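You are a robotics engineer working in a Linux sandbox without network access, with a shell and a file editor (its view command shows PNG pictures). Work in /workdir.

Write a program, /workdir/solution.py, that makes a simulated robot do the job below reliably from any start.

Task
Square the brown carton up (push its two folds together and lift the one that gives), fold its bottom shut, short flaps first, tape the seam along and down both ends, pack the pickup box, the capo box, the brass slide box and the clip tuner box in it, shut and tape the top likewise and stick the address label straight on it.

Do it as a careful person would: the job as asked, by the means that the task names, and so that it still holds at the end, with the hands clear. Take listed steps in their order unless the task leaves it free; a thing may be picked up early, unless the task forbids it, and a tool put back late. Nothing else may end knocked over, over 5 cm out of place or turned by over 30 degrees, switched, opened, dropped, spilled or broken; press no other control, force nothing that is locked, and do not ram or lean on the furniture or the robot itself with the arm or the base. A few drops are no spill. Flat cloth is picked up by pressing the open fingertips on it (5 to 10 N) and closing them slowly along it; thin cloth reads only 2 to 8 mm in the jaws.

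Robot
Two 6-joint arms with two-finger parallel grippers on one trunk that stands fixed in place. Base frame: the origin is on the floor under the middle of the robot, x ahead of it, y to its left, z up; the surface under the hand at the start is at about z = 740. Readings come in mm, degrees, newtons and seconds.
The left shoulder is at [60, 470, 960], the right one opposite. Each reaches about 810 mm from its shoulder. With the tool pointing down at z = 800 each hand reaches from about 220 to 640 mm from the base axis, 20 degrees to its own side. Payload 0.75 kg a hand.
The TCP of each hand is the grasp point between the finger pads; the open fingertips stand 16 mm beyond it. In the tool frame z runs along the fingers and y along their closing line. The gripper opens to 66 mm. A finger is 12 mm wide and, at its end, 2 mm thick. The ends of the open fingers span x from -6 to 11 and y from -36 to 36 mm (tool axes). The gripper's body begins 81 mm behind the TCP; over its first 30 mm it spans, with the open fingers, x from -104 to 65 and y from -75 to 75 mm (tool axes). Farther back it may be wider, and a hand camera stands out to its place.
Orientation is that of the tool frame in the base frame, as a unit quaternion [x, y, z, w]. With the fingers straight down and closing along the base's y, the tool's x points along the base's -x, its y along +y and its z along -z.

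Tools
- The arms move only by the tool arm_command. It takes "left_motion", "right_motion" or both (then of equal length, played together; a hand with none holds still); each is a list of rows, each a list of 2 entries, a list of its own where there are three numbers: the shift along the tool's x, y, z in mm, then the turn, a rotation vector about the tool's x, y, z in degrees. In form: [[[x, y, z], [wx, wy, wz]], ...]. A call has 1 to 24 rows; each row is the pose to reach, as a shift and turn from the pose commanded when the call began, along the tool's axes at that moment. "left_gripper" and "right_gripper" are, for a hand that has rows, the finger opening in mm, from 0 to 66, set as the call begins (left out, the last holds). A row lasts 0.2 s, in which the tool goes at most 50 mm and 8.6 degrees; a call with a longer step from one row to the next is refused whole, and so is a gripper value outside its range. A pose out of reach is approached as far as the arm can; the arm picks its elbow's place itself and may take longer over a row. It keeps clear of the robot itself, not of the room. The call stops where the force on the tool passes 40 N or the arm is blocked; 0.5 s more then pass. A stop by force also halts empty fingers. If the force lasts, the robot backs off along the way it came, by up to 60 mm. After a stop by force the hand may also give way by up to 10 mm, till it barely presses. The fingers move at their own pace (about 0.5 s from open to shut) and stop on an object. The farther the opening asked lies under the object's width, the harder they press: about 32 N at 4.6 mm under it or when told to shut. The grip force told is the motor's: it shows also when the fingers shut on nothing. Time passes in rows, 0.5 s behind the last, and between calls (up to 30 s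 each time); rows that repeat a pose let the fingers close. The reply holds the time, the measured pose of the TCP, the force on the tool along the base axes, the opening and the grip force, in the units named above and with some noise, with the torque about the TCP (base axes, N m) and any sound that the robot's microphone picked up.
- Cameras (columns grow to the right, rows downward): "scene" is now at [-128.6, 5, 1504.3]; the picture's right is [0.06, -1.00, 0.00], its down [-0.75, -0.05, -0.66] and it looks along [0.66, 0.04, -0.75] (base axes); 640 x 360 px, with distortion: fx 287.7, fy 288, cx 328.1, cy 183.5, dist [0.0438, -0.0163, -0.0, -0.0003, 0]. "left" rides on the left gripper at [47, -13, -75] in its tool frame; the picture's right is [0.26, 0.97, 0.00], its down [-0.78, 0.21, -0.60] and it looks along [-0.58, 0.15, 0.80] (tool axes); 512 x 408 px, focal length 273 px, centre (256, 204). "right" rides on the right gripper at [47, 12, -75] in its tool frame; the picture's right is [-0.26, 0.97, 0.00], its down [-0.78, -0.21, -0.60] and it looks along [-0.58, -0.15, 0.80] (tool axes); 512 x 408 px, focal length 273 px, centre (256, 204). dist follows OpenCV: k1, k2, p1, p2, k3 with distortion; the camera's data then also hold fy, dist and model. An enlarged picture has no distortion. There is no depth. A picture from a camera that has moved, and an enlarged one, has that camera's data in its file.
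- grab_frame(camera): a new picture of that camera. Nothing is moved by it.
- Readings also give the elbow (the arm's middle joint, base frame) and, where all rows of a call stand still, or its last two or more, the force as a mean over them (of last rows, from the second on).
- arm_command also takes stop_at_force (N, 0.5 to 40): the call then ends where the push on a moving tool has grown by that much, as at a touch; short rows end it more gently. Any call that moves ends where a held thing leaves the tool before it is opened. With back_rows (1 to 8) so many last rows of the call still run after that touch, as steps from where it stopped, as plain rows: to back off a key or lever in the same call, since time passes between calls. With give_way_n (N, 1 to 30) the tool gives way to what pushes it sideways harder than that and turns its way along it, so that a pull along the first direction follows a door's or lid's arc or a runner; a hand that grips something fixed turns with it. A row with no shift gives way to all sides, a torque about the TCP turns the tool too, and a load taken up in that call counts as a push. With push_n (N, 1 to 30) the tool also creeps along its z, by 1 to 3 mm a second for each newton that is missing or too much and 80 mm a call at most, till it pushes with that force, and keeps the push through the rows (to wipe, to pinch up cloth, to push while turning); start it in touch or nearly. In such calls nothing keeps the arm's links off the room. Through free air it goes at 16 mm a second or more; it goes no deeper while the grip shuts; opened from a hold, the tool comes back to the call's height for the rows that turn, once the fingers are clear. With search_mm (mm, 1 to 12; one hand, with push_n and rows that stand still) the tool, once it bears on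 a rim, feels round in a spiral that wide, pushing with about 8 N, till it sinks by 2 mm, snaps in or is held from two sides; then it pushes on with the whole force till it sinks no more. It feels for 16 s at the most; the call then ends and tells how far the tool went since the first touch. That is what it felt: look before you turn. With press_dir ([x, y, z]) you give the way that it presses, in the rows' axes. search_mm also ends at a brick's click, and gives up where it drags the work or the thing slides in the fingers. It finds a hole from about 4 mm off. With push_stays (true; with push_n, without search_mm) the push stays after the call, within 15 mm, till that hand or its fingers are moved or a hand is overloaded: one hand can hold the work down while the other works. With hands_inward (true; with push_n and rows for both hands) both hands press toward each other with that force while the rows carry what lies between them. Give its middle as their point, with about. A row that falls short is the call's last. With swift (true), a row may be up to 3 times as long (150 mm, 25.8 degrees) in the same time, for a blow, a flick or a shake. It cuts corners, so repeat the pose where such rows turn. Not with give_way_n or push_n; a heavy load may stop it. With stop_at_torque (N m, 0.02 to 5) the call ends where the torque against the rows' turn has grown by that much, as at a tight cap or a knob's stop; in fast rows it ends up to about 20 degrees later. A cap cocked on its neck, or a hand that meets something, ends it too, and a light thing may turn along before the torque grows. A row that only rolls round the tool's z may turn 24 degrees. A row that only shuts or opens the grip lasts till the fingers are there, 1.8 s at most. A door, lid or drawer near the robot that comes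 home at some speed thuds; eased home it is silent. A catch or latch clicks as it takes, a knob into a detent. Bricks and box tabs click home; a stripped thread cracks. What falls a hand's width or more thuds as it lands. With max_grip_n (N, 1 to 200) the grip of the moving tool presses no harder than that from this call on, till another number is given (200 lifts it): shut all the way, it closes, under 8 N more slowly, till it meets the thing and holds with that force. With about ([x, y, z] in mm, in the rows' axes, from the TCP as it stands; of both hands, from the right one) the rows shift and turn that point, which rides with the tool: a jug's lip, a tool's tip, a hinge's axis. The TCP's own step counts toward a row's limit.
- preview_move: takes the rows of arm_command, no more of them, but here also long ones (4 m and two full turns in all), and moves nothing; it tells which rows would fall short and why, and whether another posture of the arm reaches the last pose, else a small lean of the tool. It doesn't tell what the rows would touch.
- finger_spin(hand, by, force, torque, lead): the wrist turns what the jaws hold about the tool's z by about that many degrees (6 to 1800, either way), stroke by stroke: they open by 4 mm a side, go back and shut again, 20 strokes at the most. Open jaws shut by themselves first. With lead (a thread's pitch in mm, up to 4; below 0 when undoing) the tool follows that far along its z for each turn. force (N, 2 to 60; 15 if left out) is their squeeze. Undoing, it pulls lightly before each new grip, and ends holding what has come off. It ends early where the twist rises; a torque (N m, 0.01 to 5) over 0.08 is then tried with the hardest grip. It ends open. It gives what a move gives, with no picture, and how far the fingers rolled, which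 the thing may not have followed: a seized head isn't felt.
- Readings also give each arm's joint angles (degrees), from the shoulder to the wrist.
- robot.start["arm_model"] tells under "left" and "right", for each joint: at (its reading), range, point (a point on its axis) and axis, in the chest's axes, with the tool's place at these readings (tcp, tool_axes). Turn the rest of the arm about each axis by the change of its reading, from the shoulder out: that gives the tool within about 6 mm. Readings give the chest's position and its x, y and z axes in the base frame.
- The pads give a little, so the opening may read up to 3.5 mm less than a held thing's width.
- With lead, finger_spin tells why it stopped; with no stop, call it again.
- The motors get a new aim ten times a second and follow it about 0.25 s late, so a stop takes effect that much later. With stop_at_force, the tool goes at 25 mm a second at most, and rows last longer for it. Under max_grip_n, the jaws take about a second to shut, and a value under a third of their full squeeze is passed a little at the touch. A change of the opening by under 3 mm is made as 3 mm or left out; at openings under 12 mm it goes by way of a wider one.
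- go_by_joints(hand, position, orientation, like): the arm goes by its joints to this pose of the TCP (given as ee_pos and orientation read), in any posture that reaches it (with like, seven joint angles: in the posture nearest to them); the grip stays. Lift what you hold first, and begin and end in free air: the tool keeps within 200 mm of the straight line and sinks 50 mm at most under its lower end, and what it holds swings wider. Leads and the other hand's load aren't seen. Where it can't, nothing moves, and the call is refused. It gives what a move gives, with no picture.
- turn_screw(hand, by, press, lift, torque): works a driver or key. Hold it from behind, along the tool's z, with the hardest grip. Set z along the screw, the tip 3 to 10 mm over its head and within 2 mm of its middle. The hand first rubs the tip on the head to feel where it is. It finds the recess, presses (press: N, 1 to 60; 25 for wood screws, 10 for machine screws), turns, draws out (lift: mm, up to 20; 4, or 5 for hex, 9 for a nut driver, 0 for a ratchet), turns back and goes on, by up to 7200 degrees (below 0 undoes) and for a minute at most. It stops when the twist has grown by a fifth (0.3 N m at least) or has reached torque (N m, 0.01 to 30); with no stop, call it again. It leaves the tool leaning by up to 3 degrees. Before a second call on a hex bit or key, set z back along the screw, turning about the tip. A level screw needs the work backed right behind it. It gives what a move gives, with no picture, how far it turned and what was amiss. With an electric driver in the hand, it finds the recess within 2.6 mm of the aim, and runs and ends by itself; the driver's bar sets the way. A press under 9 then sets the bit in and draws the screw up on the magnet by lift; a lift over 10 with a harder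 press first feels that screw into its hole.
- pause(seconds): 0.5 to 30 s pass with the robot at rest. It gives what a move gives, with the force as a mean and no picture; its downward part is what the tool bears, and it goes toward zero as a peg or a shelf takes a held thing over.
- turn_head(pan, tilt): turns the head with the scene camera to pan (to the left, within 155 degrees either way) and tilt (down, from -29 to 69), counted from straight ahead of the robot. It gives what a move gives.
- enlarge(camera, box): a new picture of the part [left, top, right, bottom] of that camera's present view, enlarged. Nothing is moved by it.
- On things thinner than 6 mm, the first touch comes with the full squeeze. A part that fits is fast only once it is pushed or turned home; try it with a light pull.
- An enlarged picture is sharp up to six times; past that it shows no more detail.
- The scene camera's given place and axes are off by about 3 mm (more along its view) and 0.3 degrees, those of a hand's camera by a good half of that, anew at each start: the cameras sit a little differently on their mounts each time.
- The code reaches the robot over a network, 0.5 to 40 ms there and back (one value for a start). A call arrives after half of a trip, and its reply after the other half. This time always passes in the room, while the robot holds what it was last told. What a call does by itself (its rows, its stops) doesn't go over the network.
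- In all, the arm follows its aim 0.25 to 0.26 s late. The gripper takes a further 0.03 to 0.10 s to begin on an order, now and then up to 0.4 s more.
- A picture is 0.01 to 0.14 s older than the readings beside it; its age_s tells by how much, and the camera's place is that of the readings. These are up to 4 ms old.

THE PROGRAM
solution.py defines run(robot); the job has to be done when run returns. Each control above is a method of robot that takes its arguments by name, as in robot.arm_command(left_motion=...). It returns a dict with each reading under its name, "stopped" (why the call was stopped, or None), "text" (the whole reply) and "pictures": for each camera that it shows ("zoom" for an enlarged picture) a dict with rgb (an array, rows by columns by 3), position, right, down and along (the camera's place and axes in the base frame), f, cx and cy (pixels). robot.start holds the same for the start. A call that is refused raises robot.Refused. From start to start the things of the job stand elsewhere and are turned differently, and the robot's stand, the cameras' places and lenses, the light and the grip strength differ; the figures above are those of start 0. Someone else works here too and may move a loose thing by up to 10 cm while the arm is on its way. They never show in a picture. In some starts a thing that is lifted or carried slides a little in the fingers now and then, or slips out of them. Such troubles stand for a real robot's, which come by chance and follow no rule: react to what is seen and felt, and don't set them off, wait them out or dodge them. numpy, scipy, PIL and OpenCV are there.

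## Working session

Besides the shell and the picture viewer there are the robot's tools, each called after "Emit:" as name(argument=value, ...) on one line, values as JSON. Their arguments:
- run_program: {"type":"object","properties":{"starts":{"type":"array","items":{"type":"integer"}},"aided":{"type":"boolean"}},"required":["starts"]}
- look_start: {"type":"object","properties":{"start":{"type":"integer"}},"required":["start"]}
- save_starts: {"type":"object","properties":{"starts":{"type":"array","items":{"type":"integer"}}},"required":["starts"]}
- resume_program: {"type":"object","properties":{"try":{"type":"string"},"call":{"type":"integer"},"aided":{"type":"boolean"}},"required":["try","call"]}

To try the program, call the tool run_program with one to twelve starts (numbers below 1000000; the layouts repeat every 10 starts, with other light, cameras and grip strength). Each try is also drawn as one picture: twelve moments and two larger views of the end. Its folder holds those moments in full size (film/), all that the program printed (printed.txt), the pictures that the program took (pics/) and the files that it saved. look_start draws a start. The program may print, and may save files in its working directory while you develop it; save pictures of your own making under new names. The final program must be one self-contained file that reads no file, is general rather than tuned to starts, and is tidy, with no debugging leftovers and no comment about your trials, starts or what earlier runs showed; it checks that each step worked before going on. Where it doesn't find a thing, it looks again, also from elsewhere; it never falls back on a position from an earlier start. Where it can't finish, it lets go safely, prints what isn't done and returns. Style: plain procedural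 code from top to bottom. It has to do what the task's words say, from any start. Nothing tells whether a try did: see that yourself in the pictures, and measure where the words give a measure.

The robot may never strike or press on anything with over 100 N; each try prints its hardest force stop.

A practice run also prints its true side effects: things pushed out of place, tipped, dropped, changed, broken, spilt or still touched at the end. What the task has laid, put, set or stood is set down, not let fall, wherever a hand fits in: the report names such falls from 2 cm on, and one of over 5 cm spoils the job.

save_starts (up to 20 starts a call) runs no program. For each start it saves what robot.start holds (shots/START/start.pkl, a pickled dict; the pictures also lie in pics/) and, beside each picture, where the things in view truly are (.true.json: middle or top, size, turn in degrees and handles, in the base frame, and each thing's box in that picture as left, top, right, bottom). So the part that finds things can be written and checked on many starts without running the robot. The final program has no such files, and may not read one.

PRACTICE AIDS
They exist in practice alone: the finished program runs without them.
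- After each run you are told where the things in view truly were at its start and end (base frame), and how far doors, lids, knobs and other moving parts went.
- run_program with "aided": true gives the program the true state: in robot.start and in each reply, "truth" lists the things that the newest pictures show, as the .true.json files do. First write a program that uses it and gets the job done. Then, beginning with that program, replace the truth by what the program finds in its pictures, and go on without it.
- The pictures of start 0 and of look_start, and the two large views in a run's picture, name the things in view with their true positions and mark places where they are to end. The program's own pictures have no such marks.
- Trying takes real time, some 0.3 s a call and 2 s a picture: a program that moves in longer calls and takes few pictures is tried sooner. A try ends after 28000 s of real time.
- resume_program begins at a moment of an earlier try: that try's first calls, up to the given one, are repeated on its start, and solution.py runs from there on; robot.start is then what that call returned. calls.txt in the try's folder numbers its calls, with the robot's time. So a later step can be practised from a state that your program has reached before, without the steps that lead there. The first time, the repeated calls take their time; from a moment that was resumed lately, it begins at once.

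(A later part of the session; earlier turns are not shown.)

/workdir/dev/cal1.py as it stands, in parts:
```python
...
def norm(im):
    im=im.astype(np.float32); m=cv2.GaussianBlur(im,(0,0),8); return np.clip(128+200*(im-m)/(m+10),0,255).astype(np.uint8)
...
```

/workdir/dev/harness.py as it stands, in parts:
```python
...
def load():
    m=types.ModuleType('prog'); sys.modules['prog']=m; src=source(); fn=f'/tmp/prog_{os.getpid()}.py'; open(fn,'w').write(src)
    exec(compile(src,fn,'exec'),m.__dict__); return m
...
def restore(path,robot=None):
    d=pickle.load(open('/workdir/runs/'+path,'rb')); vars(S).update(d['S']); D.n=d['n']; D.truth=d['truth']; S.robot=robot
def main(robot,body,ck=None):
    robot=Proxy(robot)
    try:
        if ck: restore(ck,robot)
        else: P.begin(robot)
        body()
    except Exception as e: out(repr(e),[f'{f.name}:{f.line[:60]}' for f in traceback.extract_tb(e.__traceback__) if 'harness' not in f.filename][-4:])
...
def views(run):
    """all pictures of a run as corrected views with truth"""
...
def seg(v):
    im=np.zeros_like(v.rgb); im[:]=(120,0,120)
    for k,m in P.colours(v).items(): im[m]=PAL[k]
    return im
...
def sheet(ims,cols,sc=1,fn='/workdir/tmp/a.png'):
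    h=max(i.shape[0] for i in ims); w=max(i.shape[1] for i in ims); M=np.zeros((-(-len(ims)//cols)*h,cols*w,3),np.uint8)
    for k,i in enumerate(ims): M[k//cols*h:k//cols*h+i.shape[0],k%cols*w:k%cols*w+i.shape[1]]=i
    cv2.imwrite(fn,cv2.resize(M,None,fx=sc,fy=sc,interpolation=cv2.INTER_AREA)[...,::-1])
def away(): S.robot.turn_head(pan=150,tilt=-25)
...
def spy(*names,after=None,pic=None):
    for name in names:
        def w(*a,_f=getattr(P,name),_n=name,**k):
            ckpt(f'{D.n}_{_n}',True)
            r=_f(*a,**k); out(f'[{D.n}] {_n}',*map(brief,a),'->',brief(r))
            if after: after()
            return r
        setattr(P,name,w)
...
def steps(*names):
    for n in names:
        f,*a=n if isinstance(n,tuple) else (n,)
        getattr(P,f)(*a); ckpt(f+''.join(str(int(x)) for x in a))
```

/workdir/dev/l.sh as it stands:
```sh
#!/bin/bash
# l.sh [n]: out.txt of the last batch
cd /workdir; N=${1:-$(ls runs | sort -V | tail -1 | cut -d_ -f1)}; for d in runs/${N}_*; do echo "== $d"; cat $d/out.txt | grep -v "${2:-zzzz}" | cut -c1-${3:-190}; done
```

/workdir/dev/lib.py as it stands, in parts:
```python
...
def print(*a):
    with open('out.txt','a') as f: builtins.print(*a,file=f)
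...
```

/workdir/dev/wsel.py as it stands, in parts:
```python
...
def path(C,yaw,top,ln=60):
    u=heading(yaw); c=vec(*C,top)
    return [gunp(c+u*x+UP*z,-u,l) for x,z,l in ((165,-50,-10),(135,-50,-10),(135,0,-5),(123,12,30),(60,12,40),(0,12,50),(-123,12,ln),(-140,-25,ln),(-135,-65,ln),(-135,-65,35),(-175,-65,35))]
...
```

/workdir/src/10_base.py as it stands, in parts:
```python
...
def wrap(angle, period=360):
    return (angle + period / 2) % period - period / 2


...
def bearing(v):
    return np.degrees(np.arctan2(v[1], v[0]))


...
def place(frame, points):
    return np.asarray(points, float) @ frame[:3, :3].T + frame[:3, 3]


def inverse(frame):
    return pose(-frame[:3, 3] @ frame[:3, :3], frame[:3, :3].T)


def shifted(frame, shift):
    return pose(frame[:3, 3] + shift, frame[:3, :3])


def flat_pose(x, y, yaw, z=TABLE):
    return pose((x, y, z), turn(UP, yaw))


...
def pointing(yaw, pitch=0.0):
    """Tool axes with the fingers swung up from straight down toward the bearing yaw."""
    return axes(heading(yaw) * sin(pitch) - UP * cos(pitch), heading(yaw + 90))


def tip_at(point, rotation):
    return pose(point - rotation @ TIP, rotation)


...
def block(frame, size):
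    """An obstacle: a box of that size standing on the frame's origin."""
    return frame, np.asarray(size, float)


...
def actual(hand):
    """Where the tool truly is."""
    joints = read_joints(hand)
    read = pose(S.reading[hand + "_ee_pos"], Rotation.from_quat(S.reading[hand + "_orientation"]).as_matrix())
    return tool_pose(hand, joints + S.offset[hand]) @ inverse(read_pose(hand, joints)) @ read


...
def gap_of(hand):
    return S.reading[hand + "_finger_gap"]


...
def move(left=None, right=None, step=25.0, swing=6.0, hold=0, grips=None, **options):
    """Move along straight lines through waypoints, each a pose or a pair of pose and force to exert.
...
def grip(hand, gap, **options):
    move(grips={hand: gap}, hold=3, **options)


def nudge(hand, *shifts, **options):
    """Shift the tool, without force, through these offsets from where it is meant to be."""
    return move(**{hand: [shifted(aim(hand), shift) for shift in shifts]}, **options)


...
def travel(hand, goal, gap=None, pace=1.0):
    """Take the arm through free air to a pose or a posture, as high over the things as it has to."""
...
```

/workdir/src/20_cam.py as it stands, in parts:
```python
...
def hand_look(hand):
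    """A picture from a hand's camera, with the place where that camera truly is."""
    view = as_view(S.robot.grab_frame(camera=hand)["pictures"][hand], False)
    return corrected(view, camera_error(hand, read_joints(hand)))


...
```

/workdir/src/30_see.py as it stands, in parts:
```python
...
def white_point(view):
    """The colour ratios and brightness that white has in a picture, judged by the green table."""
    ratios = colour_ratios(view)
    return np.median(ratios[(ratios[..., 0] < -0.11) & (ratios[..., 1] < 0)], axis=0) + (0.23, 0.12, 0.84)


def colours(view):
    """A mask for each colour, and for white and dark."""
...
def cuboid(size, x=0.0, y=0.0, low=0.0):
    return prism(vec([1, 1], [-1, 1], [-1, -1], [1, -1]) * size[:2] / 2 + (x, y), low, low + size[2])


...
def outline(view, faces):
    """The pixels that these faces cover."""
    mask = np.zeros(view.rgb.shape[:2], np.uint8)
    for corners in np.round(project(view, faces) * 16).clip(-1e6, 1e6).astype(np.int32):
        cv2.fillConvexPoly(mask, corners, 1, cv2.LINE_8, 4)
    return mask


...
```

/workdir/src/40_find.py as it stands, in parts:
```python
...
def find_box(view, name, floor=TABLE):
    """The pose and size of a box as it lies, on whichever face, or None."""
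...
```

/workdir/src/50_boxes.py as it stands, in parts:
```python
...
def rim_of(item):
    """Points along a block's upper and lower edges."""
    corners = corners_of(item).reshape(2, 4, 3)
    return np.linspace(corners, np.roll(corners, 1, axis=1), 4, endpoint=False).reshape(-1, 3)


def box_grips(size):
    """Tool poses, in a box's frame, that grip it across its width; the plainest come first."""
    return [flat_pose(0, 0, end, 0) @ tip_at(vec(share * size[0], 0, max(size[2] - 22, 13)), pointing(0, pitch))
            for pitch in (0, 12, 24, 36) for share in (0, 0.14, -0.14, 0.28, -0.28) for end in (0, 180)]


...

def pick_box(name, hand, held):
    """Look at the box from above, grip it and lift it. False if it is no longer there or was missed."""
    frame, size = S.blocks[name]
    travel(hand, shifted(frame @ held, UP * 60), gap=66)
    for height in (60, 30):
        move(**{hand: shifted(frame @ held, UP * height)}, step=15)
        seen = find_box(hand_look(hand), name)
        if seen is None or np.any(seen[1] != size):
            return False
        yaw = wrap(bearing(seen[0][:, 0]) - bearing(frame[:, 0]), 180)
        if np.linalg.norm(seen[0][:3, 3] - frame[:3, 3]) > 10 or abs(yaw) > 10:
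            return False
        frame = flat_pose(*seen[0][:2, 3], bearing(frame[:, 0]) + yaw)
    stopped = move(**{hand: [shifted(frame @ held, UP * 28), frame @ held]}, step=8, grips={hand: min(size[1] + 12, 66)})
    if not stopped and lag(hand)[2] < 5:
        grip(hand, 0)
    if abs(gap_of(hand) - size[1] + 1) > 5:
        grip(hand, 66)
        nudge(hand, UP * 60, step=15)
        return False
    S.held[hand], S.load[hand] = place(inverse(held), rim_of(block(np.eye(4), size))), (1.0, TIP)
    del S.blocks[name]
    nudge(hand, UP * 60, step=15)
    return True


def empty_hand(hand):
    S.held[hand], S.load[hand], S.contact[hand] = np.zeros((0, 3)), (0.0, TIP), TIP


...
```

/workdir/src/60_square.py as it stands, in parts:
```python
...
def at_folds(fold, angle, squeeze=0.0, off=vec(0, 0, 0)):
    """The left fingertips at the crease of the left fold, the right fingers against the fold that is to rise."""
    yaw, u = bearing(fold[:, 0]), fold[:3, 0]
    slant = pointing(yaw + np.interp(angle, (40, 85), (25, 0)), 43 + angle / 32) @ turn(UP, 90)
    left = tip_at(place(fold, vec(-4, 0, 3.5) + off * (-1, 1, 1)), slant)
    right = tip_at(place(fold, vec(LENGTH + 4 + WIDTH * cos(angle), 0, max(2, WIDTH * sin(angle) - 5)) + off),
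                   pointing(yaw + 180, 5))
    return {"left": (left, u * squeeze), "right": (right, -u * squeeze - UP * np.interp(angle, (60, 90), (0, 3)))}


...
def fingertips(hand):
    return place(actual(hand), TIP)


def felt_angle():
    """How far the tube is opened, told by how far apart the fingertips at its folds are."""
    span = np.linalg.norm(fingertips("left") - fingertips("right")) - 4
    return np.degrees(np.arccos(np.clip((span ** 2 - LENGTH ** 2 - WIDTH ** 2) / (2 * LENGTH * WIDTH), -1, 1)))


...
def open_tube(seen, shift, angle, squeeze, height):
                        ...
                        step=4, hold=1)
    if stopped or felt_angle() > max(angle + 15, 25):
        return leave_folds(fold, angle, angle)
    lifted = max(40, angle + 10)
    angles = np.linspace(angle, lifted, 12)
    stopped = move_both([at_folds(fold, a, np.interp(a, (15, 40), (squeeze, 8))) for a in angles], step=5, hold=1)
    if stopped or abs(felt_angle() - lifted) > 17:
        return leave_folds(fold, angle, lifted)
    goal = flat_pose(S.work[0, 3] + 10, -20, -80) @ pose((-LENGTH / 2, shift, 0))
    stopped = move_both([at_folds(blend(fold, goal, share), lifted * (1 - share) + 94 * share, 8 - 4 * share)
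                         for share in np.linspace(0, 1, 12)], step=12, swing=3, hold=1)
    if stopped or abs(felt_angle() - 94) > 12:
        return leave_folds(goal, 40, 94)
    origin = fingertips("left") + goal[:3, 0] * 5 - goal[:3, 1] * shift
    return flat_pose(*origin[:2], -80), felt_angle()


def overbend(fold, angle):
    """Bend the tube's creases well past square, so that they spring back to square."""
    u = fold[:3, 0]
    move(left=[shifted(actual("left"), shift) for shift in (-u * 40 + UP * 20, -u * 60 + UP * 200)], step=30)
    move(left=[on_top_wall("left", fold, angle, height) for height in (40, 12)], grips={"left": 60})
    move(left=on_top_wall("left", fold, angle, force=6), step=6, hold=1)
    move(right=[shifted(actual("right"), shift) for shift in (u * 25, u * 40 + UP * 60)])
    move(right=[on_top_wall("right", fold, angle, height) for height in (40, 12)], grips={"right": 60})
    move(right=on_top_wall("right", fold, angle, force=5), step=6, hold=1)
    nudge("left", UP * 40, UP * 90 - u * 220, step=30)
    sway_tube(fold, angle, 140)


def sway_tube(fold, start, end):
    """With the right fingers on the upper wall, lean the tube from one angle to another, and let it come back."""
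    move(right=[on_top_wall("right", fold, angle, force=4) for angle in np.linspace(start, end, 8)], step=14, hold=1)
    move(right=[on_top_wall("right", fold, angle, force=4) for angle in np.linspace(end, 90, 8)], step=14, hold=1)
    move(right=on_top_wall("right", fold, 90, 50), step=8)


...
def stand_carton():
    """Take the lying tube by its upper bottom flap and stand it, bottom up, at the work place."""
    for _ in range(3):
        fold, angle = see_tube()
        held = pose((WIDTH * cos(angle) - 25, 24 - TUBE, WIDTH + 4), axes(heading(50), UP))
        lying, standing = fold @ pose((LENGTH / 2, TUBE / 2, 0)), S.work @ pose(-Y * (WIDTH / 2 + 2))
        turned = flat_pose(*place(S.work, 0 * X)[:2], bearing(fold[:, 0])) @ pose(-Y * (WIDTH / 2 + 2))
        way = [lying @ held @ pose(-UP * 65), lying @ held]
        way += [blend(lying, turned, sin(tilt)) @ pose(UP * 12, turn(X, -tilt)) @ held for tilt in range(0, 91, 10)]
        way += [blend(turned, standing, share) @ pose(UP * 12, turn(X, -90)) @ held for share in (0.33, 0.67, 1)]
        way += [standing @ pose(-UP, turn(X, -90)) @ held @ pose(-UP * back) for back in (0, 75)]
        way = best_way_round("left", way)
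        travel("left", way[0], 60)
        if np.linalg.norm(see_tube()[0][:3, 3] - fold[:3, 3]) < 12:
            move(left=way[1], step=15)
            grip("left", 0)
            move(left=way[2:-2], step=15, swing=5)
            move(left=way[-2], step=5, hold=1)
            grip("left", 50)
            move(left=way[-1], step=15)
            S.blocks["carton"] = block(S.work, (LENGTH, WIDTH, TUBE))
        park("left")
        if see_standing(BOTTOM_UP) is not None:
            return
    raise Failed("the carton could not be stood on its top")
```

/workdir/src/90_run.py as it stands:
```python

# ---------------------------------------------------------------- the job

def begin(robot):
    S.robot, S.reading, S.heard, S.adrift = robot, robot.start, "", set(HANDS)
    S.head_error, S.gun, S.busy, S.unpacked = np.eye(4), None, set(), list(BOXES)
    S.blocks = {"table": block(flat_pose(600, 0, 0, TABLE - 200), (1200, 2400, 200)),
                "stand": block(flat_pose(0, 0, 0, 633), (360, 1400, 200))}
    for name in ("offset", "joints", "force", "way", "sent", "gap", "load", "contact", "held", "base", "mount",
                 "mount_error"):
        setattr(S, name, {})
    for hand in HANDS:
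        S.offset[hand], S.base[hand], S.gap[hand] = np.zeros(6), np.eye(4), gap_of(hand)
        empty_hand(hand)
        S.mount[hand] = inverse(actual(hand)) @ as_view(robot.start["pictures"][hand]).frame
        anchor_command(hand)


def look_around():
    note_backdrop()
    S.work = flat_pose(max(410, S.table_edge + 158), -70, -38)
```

```bash
cd /workdir; dev/l.sh
```

```text
== runs/073_start100
0.5718059467666308 -0.7543927925386242
[122] 6 [-2.6 -1.1  3.9] A [405.1  -1.3   1. ] lag [-2.1 -1.1 -0.4]
   T rw=2 lw=2 | [452.0, 91.0, 742.0] -82.0 0
[124] 6 [-2.1 -0.8  4.4] A [405.1  -1.8  13. ] lag [-1.2 -1.8 -1.8]
   T rw=2 lw=2 | [452.0, 90.0, 746.0] -82.0 2
[126] 9 [-1.8 -0.5  4.8] A [405.3   0.9  15.4] lag [-1.   0.7  0.7]
   T rw=2 lw=2 | [453.0, 90.0, 747.0] -82.0 2
[128] 12 [-1.7 -0.2  4.9] A [404.8  -1.3  16. ] lag [-1.4 -1.2  1.3]
   T rw=2 lw=2 | [453.0, 90.0, 747.0] -82.0 2
[130] 40 [-4.8  1.   3.8] A [354.1  -6.2 108. ] lag [-15.   -6.7   4.2]
   T rw=2 lw=2 | [451.0, 100.0, 784.0] -83.0 21
[132] 92 [-21.9  18.7   2.7] A [254.2  10.9 182.5] lag [17.  10.7 15.5]
   T rw=2 lw=2 | [454.0, 0.0, 816.0] -83.0 38
[134] down [-20.9  19.3   3.1] A [266.2  17.6 172.4] lag [29.4 17.6 16.6]
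   T rw=2 lw=2 | [457.0, -3.0, 813.0] -82.0 37
CKPT down 135 t=263.6
  [136] STOP stopped in row 9 (left hand): the force on the tool passed its limit at 40 N (the readings are from after the stop); the commanded pose is now the measured one
[136] left gone [-127.2   -2.3   68.6] A [194.   -4.2 184.5] lag [-39.7  -4.5  30.8]
   T rw=2 lw=2 | [420.0, 87.0, 858.0] -82.0 26
[138] 115 [-137.8    3.7   62.1] A [181.3  31.7 189.5] lag [13.4 32.  50.1]
   T rw=2 lw=2 | [430.0, 102.0, 855.0] -78.0 29
  [140] STOP stopped in row 7 (right hand): the arm was blocked; the commanded pose is now the measured one
[140] 135 [-149.7    6.1   53.8] A [167.   61.2 174.6] lag [0.4 0.4 0.1]
   T rw=2 lw=2 | [437.0, 115.0, 845.0] -74.0 31
  [142] STOP stopped in row 12 (right hand): the arm was blocked; the commanded pose is now the measured one
[142] 142 [-164.5   -3.4   36.5] A [158.2  48.5 148.5] lag [0.3 0.1 0.5]
   T rw=2 lw=2 | [425.0, 126.0, 825.0] -74.0 30
[144] 115 [-164.5  -10.1   30.9] A [171.4   4.3 143.6] lag [0.8 4.4 2.5]
   T rw=2 lw=2 ltf=-2 | [398.0, 114.0, 801.0] -77.0 28
[146] 92 [-164.2   -9.2   31.6] A [230.1  -3.9 151.9] lag [-7.  -4.1 -4.1]
   T rw=2 ltf=-2 lw=2 ftf=2 | [391.0, 49.0, 804.0] -74.0 30
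  [148] STOP stopped in row 7 (right hand): the held thing left the tool; the commanded pose is now the measured one
[148] free [-164.    -8.7   32.1] A [257.3   0.  198.3] lag [-0.1 -0.   0.4]
   T rw=2 lw=2 | [400.0, 25.0, 810.0] -74.0 35
```

```bash
cd /workdir
python3 - <<'E'
import sys; sys.path.insert(0,'/workdir/dev')
from harness import *
from prog import *
from builtins import print
restore('070_start101/ck_look_around.pkl')
V=[v for v in views('070_start101') if v.n in(130,138,146)]
for v in V: print(white_point(v))
sheet([v.rgb for v in V]+[seg(v) for v in V],3,.7)
E
```

```text
[ 0.1 -0.1  5.4]
[ 0.1 -0.1  5.3]
[ 0.1 -0.1  5.4]
```

View /workdir/tmp/a.png

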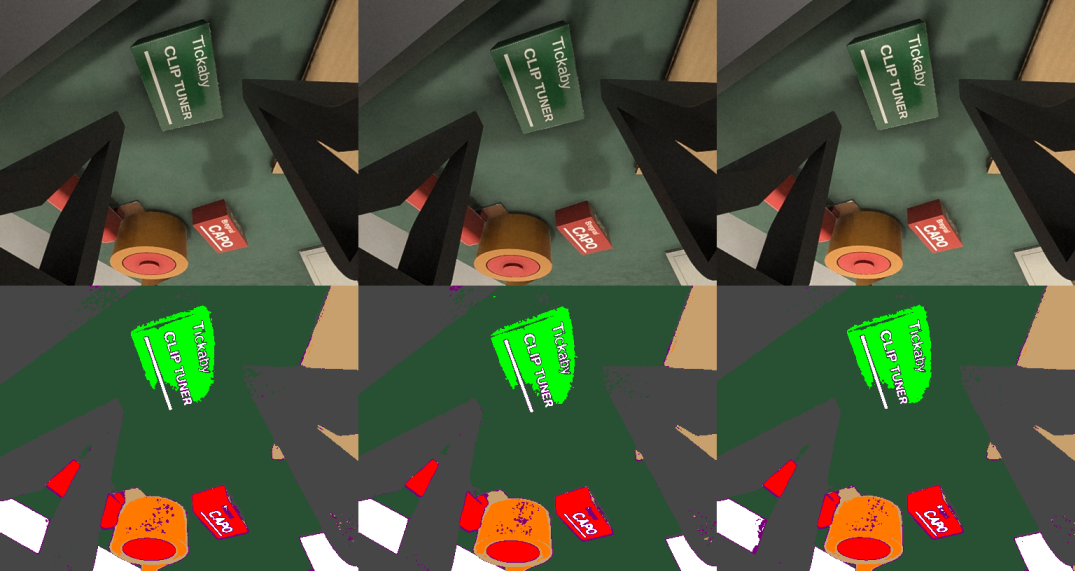

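```bash
cd /workdir; python3 - <<'E'
p='src/50_boxes.py'; s=open(p).read()
s=s.replace("max(size[2] - 22, 13))","max(size[2] - 23, 6))")
a=s.index('def pick_box'); b=s.index('def empty_hand')
s=s[:a]+'''def box_below(name, hand, frame, size):
    """The pose of a box as the hand's camera sees it, or None if it is not where it was thought to be."""
    view = hand_look(hand)
    seen = find_box(view, name, frame[2, 3])
    if seen is None:
        mask = outline(view, place(frame, cuboid(size)))
        return frame if cv2.mean(colours(view)[BOXES[name][0]].astype(np.float32), mask)[0] > 0.4 else None
    yaw = wrap(bearing(seen[0][:, 0]) - bearing(frame[:, 0]), 180)
    same = np.all(seen[1] == size) and np.linalg.norm(seen[0][:3, 3] - frame[:3, 3]) < 10 and abs(yaw) < 10
    return flat_pose(*seen[0][:2, 3], bearing(frame[:, 0]) + yaw, frame[2, 3]) if same else None


def pick_box(name, hand, held):
    """Look at the box from above, grip it and lift it. False if it is no longer there or was missed."""
    frame, size = S.blocks[name]
    travel(hand, shifted(frame @ held, UP * 60), gap=66)
    for height in (60, 33):
        move(**{hand: shifted(frame @ held, UP * height)}, step=15)
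        frame = box_below(name, hand, frame, size)
        if frame is None:
            return False
    stopped = move(**{hand: [shifted(frame @ held, UP * 28), frame @ held]}, step=8, grips={hand: min(size[1] + 12, 66)})
    if not stopped and lag(hand)[2] < 5:
        grip(hand, 0)
    if abs(gap_of(hand) - size[1] + 1) > 5:
        grip(hand, 66)
        nudge(hand, UP * 60, step=15)
        return False
    S.held[hand], S.load[hand] = place(inverse(held), rim_of(block(np.eye(4), size))), (1.0, TIP)
    del S.blocks[name]
    if nudge(hand, UP * 50, step=12) and abs(gap_of(hand) - size[1] + 1) > 5:
        empty_hand(hand)
        return False
    return True


'''+s[b:]
open(p,'w').write(s)
p='src/90_run.py'; s=open(p).read(); s=s.replace("S.table_edge + 158","S.table_edge + 135"); open(p,'w').write(s)
p='src/60_square.py'; s=open(p).read()
s=s.replace("""    right = tip_at(place(fold, vec(LENGTH + 4 + WIDTH * cos(angle), 0, max(2, WIDTH * sin(angle) - 5)) + off),
                   pointing(yaw + 180, 5))
    return {"left": (left, u * squeeze), "right": (right, -u * squeeze - UP * np.interp(angle, (60, 90), (0, 3)))}""",
"""    over = np.interp(angle, (55, 90), (0, 1))
    right = tip_at(place(fold, vec(LENGTH + 3 + WIDTH * cos(angle) + 9 * over, 0, max(2, WIDTH * sin(angle) - 6)) + off),
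                   pointing(yaw + 180, 12 - 27 * over))
    return {"left": (left, u * squeeze), "right": (right, -u * squeeze - UP * 4.5 * over)}""")
s=s.replace("""    span = np.linalg.norm(fingertips("left") - fingertips("right")) - 4
""","""    span = np.linalg.norm(fingertips("left") - place(actual("right"), (-4, 0, 4))) - 2
""")
s=s.replace("goal = flat_pose(S.work[0, 3] + 10, -20, -80)","goal = flat_pose(S.work[0, 3], -30, -80)").replace("8 - 4 * share)","8 - 5 * share)").replace("sway_tube(fold, angle, 140)","sway_tube(fold, angle, 146)")
s=s.replace("WIDTH * cos(angle) - 25, 24 - TUBE","WIDTH * cos(angle) - 45, 24 - TUBE")
open(p,'w').write(s)
E
cat > solution.py <<'E'
import sys; sys.path.insert(0,'/workdir/dev')
from harness import *
from prog import *
def body():
    steps('calibrate','look_around')
    spy('felt_angle','carry_box','leave_folds'); spy('open_tube','sway_tube','stand_carton',after=peek)
    try: steps('square_carton','stand_carton')
    finally: away()
def run(robot): main(robot,body)
E
```

```text
(no output)
```

Emit:
run_program(starts=[100,101,102,105], aided=true)

```text
start 100: the program ran to its end; ended at 313 s after 149 calls; force stops 0; side effects: none; picture: runs/074_start100/film.png
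truly, at the start (base frame, mm): brown carton middle [452.0, 88.0, 742.0], turned -81.0 degrees; pickup box middle [623.0, 274.0, 758.0], turned -42.0 degrees; brown carton inside top [408.0, 81.0, 828.0], turned -81.0 degrees; capo box middle [549.0, -303.0, 753.0], turned 36.0 degrees; brass slide box middle [365.0, 306.0, 757.0], turned -17.0 degrees; clip tuner box middle [388.0, -270.0, 755.0], turned 7.0 degrees; address label middle [459.0, 448.0, 815.0], turned -105.0 degrees; brown carton back bottom flap middle [385.0, -94.0, 752.0], turned to 0.0 degrees (shut 90.0, open 0.0); label feeder middle [484.0, 441.0, 777.0], turned -105.0 degrees; brown carton back wall middle [477.0, -80.0, 752.0], turned to 178.0 degrees (shut 90.0, open 0.0); brown carton front bottom flap middle [359.0, 74.0, 742.0], turned to 0.0 degrees (shut 90.0, open 0.0); brown carton left bottom flap middle [358.0, 109.0, 749.0], turned to 0.0 degrees (shut 90.0, open 0.0); brown carton left wall middle [447.0, 123.0, 749.0], turned to 2.0 degrees (shut 90.0, open 0.0); brown carton back top flap middle [570.0, -66.0, 752.0], turned to 0.0 degrees (shut 90.0, open 0.0); brown carton left top flap middle [536.0, 136.0, 749.0], turned to 0.0 degrees (shut 90.0, open 0.0); brown carton front top flap middle [545.0, 102.0, 742.0], turned to 0.0 degrees (shut 90.0, open 0.0)
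truly, at the end (base frame, mm): brown carton middle [371.0, -129.0, 876.0], turned -38.0 degrees; pickup box middle [623.0, 274.0, 758.0], turned -42.0 degrees; brown carton inside top [424.0, -60.0, 921.0], turned -38.0 degrees; capo box middle [549.0, -303.0, 753.0], turned 36.0 degrees; brass slide box middle [355.0, 382.0, 757.0], turned -180.0 degrees; clip tuner box middle [388.0, -270.0, 755.0], turned 7.0 degrees; label feeder middle [484.0, 441.0, 777.0], turned -105.0 degrees; brown carton front bottom flap middle [372.0, -128.0, 970.0], turned to 1.2 degrees (shut 90.0, open 0.0); red tape gun middle [516.0, -443.0, 769.0], turned 5.0 degrees
truly, parts that move: brown carton back bottom flap turns from 90 (shut) to 0 (open) degrees: 0 at the start, -1.8 to 0.9 on the way, -0.2 at the end; brown carton back wall turns from 90 (shut) to 0 (open) degrees: 178 at the start, 45 to 178 on the way, 97.3 at the end; brown carton front bottom flap turns from 90 (shut) to 0 (open) degrees: 0 at the start, 0 to 1.2 on the way, 1.2 at the end; brown carton left bottom flap turns from 90 (shut) to 0 (open) degrees: 0 at the start, 0 to 0 on the way, 0 at the end; brown carton left wall turns from 90 (shut) to 0 (open) degrees: 2 at the start, 2 to 135 on the way, 82.7 at the end; brown carton back top flap turns from 90 (shut) to 0 (open) degrees: 0 at the start, 0 to 0 on the way, 0 at the end; brown carton left top flap turns from 90 (shut) to 0 (open) degrees: 0 at the start, 0 to 0 on the way, 0 at the end; brown carton front top flap turns from 90 (shut) to 0 (open) degrees: 0 at the start, 0 to 0.2 on the way, 0.2 at the end

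start 101: the program ran to its end; ended at 275 s after 144 calls; force stops 0; side effects: none; picture: runs/074_start101/film.png
truly, at the start (base frame, mm): brown carton middle [394.0, 128.0, 742.0], turned -119.0 degrees; pickup box middle [364.0, 333.0, 758.0], turned -177.0 degrees; brown carton inside top [355.0, 149.0, 828.0], turned -119.0 degrees; capo box middle [449.0, -220.0, 753.0], turned 6.0 degrees; brass slide box middle [232.0, 295.0, 757.0], turned -11.0 degrees; clip tuner box middle [233.0, -230.0, 755.0], turned -13.0 degrees; address label middle [399.0, 473.0, 815.0], turned -66.0 degrees; brown carton back wall middle [313.0, -21.0, 752.0], turned to 178.0 degrees (shut 90.0, open 0.0); brown carton back bottom flap middle [230.0, 24.0, 752.0], turned to 0.0 degrees (shut 90.0, open 0.0); brown carton back top flap middle [395.0, -66.0, 752.0], turned to 0.0 degrees (shut 90.0, open 0.0); brown carton front bottom flap middle [312.0, 173.0, 742.0], turned to 0.0 degrees (shut 90.0, open 0.0); brown carton left wall middle [411.0, 159.0, 749.0], turned to 2.0 degrees (shut 90.0, open 0.0); brown carton left bottom flap middle [332.0, 202.0, 749.0], turned to 0.0 degrees (shut 90.0, open 0.0); brown carton front top flap middle [477.0, 83.0, 742.0], turned to 0.0 degrees (shut 90.0, open 0.0); label feeder middle [422.0, 483.0, 777.0], turned -66.0 degrees; brown carton left top flap middle [490.0, 116.0, 749.0], turned to 0.0 degrees (shut 90.0, open 0.0)
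truly, at the end (base frame, mm): brown carton inside top [284.0, 30.0, 829.0], turned -123.0 degrees; capo box middle [479.0, -282.0, 753.0], turned 0.0 degrees; clip tuner box middle [237.0, -312.0, 755.0], turned -33.0 degrees; red tape gun middle [393.0, -387.0, 769.0], turned -6.0 degrees
truly, parts that move: brown carton back wall turns from 90 (shut) to 0 (open) degrees: 178 at the start, 178 to 178 on the way, 178 at the end; brown carton back bottom flap turns from 90 (shut) to 0 (open) degrees: 0 at the start, 0 to 0.5 on the way, 0.5 at the end; brown carton back top flap turns from 90 (shut) to 0 (open) degrees: 0 at the start, 0 to 0.1 on the way, 0.1 at the end; brown carton front bottom flap turns from 90 (shut) to 0 (open) degrees: 0 at the start, 0 to 0.8 on the way, 0.8 at the end; brown carton left wall turns from 90 (shut) to 0 (open) degrees: 2 at the start, 2 to 2 on the way, 2 at the end; brown carton left bottom flap turns from 90 (shut) to 0 (open) degrees: 0 at the start, -0.9 to 0 on the way, -0.9 at the end; brown carton front top flap turns from 90 (shut) to 0 (open) degrees: 0 at the start, 0 to 0.1 on the way, 0.1 at the end; brown carton left top flap turns from 90 (shut) to 0 (open) degrees: 0 at the start, 0 to 0 on the way, 0 at the end

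start 102: the program ran to its end; ended at 355 s after 181 calls; force stops 0; side effects: none; picture: runs/074_start102/film.png
truly, at the start (base frame, mm): brown carton middle [420.0, 72.0, 742.0], turned -101.0 degrees; pickup box middle [352.0, 341.0, 758.0], turned -57.0 degrees; brown carton inside top [377.0, 80.0, 828.0], turned -101.0 degrees; capo box middle [453.0, -356.0, 753.0], turned -169.0 degrees; brass slide box middle [680.0, 151.0, 757.0], turned -177.0 degrees; clip tuner box middle [350.0, -269.0, 755.0], turned -77.0 degrees; address label middle [565.0, 333.0, 815.0], turned -66.0 degrees; brown carton back bottom flap middle [297.0, -78.0, 752.0], turned to 0.0 degrees (shut 90.0, open 0.0); brown carton back wall middle [389.0, -95.0, 752.0], turned to 178.0 degrees (shut 90.0, open 0.0); brown carton back top flap middle [482.0, -113.0, 752.0], turned to 0.0 degrees (shut 90.0, open 0.0); brown carton left bottom flap middle [338.0, 123.0, 749.0], turned to 0.0 degrees (shut 90.0, open 0.0); brown carton left wall middle [427.0, 106.0, 749.0], turned to 2.0 degrees (shut 90.0, open 0.0); brown carton front bottom flap middle [328.0, 89.0, 742.0], turned to 0.0 degrees (shut 90.0, open 0.0); brown carton left top flap middle [515.0, 90.0, 749.0], turned to 0.0 degrees (shut 90.0, open 0.0); brown carton front top flap middle [513.0, 54.0, 742.0], turned to 0.0 degrees (shut 90.0, open 0.0); label feeder middle [589.0, 344.0, 777.0], turned -66.0 degrees
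truly, at the end (base frame, mm): brown carton middle [357.0, -126.0, 876.0], turned -37.0 degrees; pickup box middle [343.0, 340.0, 758.0], turned -90.0 degrees; brown carton inside top [409.0, -56.0, 921.0], turned -37.0 degrees; capo box middle [453.0, -356.0, 753.0], turned -169.0 degrees; brass slide box middle [680.0, 151.0, 757.0], turned -177.0 degrees; clip tuner box middle [342.0, -297.0, 755.0], turned -179.0 degrees; address label middle [565.0, 333.0, 815.0], turned -66.0 degrees; brown carton front bottom flap middle [357.0, -125.0, 970.0], turned to 0.9 degrees (shut 90.0, open 0.0); red tape gun middle [532.0, -490.0, 769.0], turned -3.0 degrees
truly, parts that move: brown carton back bottom flap turns from 90 (shut) to 0 (open) degrees: 0 at the start, -2.5 to 1.7 on the way, -0.1 at the end; brown carton back wall turns from 90 (shut) to 0 (open) degrees: 178 at the start, 45 to 178 on the way, 96.3 at the end; brown carton back top flap turns from 90 (shut) to 0 (open) degrees: 0 at the start, 0 to 0.1 on the way, 0.1 at the end; brown carton left bottom flap turns from 90 (shut) to 0 (open) degrees: 0 at the start, 0 to 0 on the way, 0 at the end; brown carton left wall turns from 90 (shut) to 0 (open) degrees: 2 at the start, 2 to 135 on the way, 83.7 at the end; brown carton front bottom flap turns from 90 (shut) to 0 (open) degrees: 0 at the start, 0 to 0.9 on the way, 0.9 at the end; brown carton left top flap turns from 90 (shut) to 0 (open) degrees: 0 at the start, 0 to 0 on the way, 0 at the end; brown carton front top flap turns from 90 (shut) to 0 (open) degrees: 0 at the start, 0 to 0.8 on the way, 0.8 at the end

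start 105: the program ran to its end; ended at 335 s after 186 calls; force stops 0; side effects: none; picture: runs/074_start105/film.png
truly, at the start (base frame, mm): brown carton middle [490.0, 135.0, 742.0], turned -90.0 degrees; pickup box middle [515.0, 320.0, 758.0], turned -2.0 degrees; brown carton inside top [445.0, 135.0, 828.0], turned -90.0 degrees; capo box middle [515.0, -218.0, 753.0], turned 2.0 degrees; brass slide box middle [379.0, 356.0, 757.0], turned -10.0 degrees; clip tuner box middle [390.0, -225.0, 755.0], turned 4.0 degrees; address label middle [525.0, 440.0, 815.0], turned -90.0 degrees; brown carton back bottom flap middle [396.0, -35.0, 752.0], turned to 0.0 degrees (shut 90.0, open 0.0); brown carton back wall middle [490.0, -35.0, 752.0], turned to 178.0 degrees (shut 90.0, open 0.0); label feeder middle [551.0, 440.0, 777.0], turned -90.0 degrees; brown carton left bottom flap middle [400.0, 170.0, 749.0], turned to 0.0 degrees (shut 90.0, open 0.0); brown carton left wall middle [490.0, 170.0, 749.0], turned to 2.0 degrees (shut 90.0, open 0.0); brown carton front bottom flap middle [396.0, 135.0, 742.0], turned to 0.0 degrees (shut 90.0, open 0.0); brown carton back top flap middle [584.0, -35.0, 752.0], turned to 0.0 degrees (shut 90.0, open 0.0); brown carton left top flap middle [580.0, 170.0, 749.0], turned to 0.0 degrees (shut 90.0, open 0.0); brown carton front top flap middle [584.0, 135.0, 742.0], turned to 0.0 degrees (shut 90.0, open 0.0)
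truly, at the end (base frame, mm): pickup box middle [537.0, 322.0, 758.0], turned 0.0 degrees; capo box middle [640.0, -237.0, 753.0], turned 45.0 degrees; brass slide box middle [357.0, 322.0, 757.0], turned -90.0 degrees; clip tuner box middle [401.0, -279.0, 755.0], turned 0.0 degrees; address label middle [525.0, 440.0, 815.0], turned -90.0 degrees; label feeder middle [551.0, 440.0, 777.0], turned -90.0 degrees
truly, parts that move: brown carton back bottom flap turns from 90 (shut) to 0 (open) degrees: 0 at the start, -0.4 to 0 on the way, -0.4 at the end; brown carton back wall turns from 90 (shut) to 0 (open) degrees: 178 at the start, 176.3 to 178 on the way, 178 at the end; brown carton left bottom flap turns from 90 (shut) to 0 (open) degrees: 0 at the start, -0.7 to 0 on the way, -0.7 at the end; brown carton left wall turns from 90 (shut) to 0 (open) degrees: 2 at the start, 2 to 3.7 on the way, 2 at the end; brown carton front bottom flap turns from 90 (shut) to 0 (open) degrees: 0 at the start, 0 to 1.1 on the way, 1.1 at the end; brown carton back top flap turns from 90 (shut) to 0 (open) degrees: 0 at the start, 0 to 0 on the way, 0 at the end; brown carton left top flap turns from 90 (shut) to 0 (open) degrees: 0 at the start, 0 to 0 on the way, 0 at the end; brown carton front top flap turns from 90 (shut) to 0 (open) degrees: 0 at the start, 0 to 0.1 on the way, 0.1 at the end
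```

```bash
cd /workdir; dev/l.sh
```

```text
== runs/074_start100
CKPT calibrate 70 t=144.0
CKPT look_around 71 t=144.0
[92] carry_box brass slide left (0,0,27|180.0) (360,380,740|0.0) 60 -> True
[102] felt_angle -> 5.87
[104] felt_angle -> 39.77
[105] felt_angle -> 92.89
[105] felt_angle -> 92.89
[105] open_tube (435,207,740|-81.3) 0 2.50 14 2.90 -> [(414,87,740|-80.0) 92.89]
   T lw=95 rw=95 | [435.0, -26.0, 742.0] -80.0 0
[116] sway_tube (414,87,740|-80.0) 92.89 146 -> None
   T rw=80 lw=80 | [435.0, -30.0, 742.0] -76.0 0
[128] sway_tube (406,88,740|-76.1) 79.23 145 -> None
   T rw=88 lw=88 | [436.0, -40.0, 742.0] -76.0 0
CKPT square_carton 134 t=279.4
[147] stand_carton -> None
   T  | [371.0, -129.0, 876.0] -38.0 90
CKPT stand_carton 148 t=310.2
== runs/074_start101
CKPT calibrate 70 t=144.5
CKPT look_around 71 t=144.5
[90] carry_box capo right (0,0,22|180.0) (480,-280,740|0.0) 60 -> True
[109] carry_box clip tuner right (0,0,23|-0.0) (260,-280,740|0.0) 60 -> True
[120] felt_angle -> 5.44
[122] felt_angle -> 55.91
[124] felt_angle -> 97.40
[124] felt_angle -> 97.40
[124] open_tube (453,236,740|-118.3) 30 2.50 14 2.90 -> [(386,83,740|-80.0) 97.40]
   T lw=2 rw=2 | [323.0, 6.0, 742.0] -123.0 0
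[135] sway_tube (386,83,740|-80.0) 97.40 146 -> None
   T lw=2 rw=2 | [322.0, 6.0, 742.0] -123.0 0
Failed('no room could be made for the carton') ["body:try: steps('square_carton','stand_carton')", 'square_carton:clear_zone(np.vstack([fingers[shift], work_zone()]))', 'clear_zone:raise Fai
== runs/074_start102
CKPT calibrate 70 t=144.1
CKPT look_around 71 t=144.1
[90] carry_box pickup left (0,0,29|180.0) (340,340,740|90.0) 60 -> True
[109] carry_box clip tuner right (0,0,23|180.0) (340,-300,740|0.0) 60 -> True
[119] felt_angle -> 0.00
[121] felt_angle -> 38.20
[122] felt_angle -> 92.58
[122] felt_angle -> 92.58
[122] open_tube (442,185,740|-100.9) 0 2.50 14 2.90 -> [(387,87,740|-80.0) 92.58]
   T lw=95 rw=95 | [411.0, -25.0, 742.0] -80.0 0
[133] sway_tube (387,87,740|-80.0) 92.58 146 -> None
   T rw=79 lw=79 | [408.0, -25.0, 742.0] -79.0 0
[145] sway_tube (384,89,740|-79.6) 79.52 145 -> None
   T rw=87 lw=87 | [409.0, -33.0, 742.0] -79.0 0
CKPT square_carton 151 t=296.5
Failed('the carton was not found') ["body:try: steps('square_carton','stand_carton')", 'stand_carton:fold, angle = see_tube()', 'see_tube:need(found is not None, "the carton was not found")'
== runs/074_start105
CKPT calibrate 72 t=145.0
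CKPT look_around 73 t=145.0
[92] carry_box pickup left (0,0,29|180.0) (540,320,740|0.0) 60 -> True
[110] carry_box capo right (-3,0,22|180.0) (640,-240,740|45.0) 60 -> True
[128] carry_box clip tuner right (0,0,23|180.0) (400,-280,740|0.0) 60 -> True
[149] carry_box brass slide left (0,0,27|180.0) (360,320,740|90.0) 60 -> True
[159] felt_angle -> 0.00
[161] felt_angle -> 0.00
[163] leave_folds (464,255,740|-90.3) 2.50 40 -> None
[163] open_tube (494,255,740|-90.3) -30 2.50 14 2.90 -> None
   T lw=2 rw=2 | [487.0, 154.0, 789.0] -90.0 11
  [166] heard : thud, thud
Failed('the carton was not found') ["body:try: steps('square_carton','stand_carton')", 'square_carton:fold, angle = see_tube()', 'see_tube:need(found is not None, "the carton was not found")
```

```bash
cd /workdir; ls; ls src dev runs | head -150; wc -l src/*.py
```

```text
dev
pics
runs
shots
solution.py
src
start0
tmp
dev:
__pycache__
cal1.py
cal2.py
cal3.py
cal4.py
cal5.py
cal6.py
calsel.py
dry.py
dry1.py
evalsee.py
exp_flip.py
exp_hold.py
exp_label.py
exp_open.py
exp_shut.py
exp_standup.py
exp_turn90.py
geo.py
harness.py
kin.py
l.sh
lib.py
m.py
o.sh
plot.py
sag.py
stiff.py
v.sh
wsel.py

runs:
002_start0
003_start0
004_start0
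005_start3
006_start3
007_start3
008_start3
009_start3
010_start0
011_start0
012_start0
013_start0
014_start0
015_start0
016_start0
017_start0
018_start0
019_start0
020_start0
021_start0
022_start0
023_start0
024_start0
025_start0
026_start0
027_start0
028_start0
029_start0
030_start0
031_start0
032_start0
033_start0
034_start0
035_start0
036_start0
037_start0
038_start0
039_start0
040_start0
041_start0
042_start0
043_start0
044_start0
045_start0
046_start0
047_start0
048_start0
049_start0
050_start0
051_start0
052_start0
053_start0
054_start0
055_start0
056_start0
057_start0
058_start0
059_start10
059_start11
059_start13
060_start10
060_start11
060_start13
061_start14
061_start25
062_start100
062_start101
062_start102
062_start103
062_start104
062_start105
062_start106
062_start107
062_start108
062_start109
063_start100
063_start101
063_start102
063_start103
063_start104
063_start105
063_start106
063_start107
063_start108
063_start109
064_start103
065_start100
065_start103
066_start100
067_start100
068_start100
069_start100
070_start100
070_start101
070_start103
070_start108
071_start100
072_start100
073_start100
074_start100
074_start101
074_start102
074_start105

src:
10_base.py
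20_cam.py
30_see.py
40_find.py
45_carton.py
50_boxes.py
60_square.py
65_flaps.py
90_run.py
  407 src/10_base.py
  182 src/20_cam.py
   88 src/30_see.py
  122 src/40_find.py
   99 src/45_carton.py
  130 src/50_boxes.py
  178 src/60_square.py
   80 src/65_flaps.py
   21 src/90_run.py
 1307 total
```

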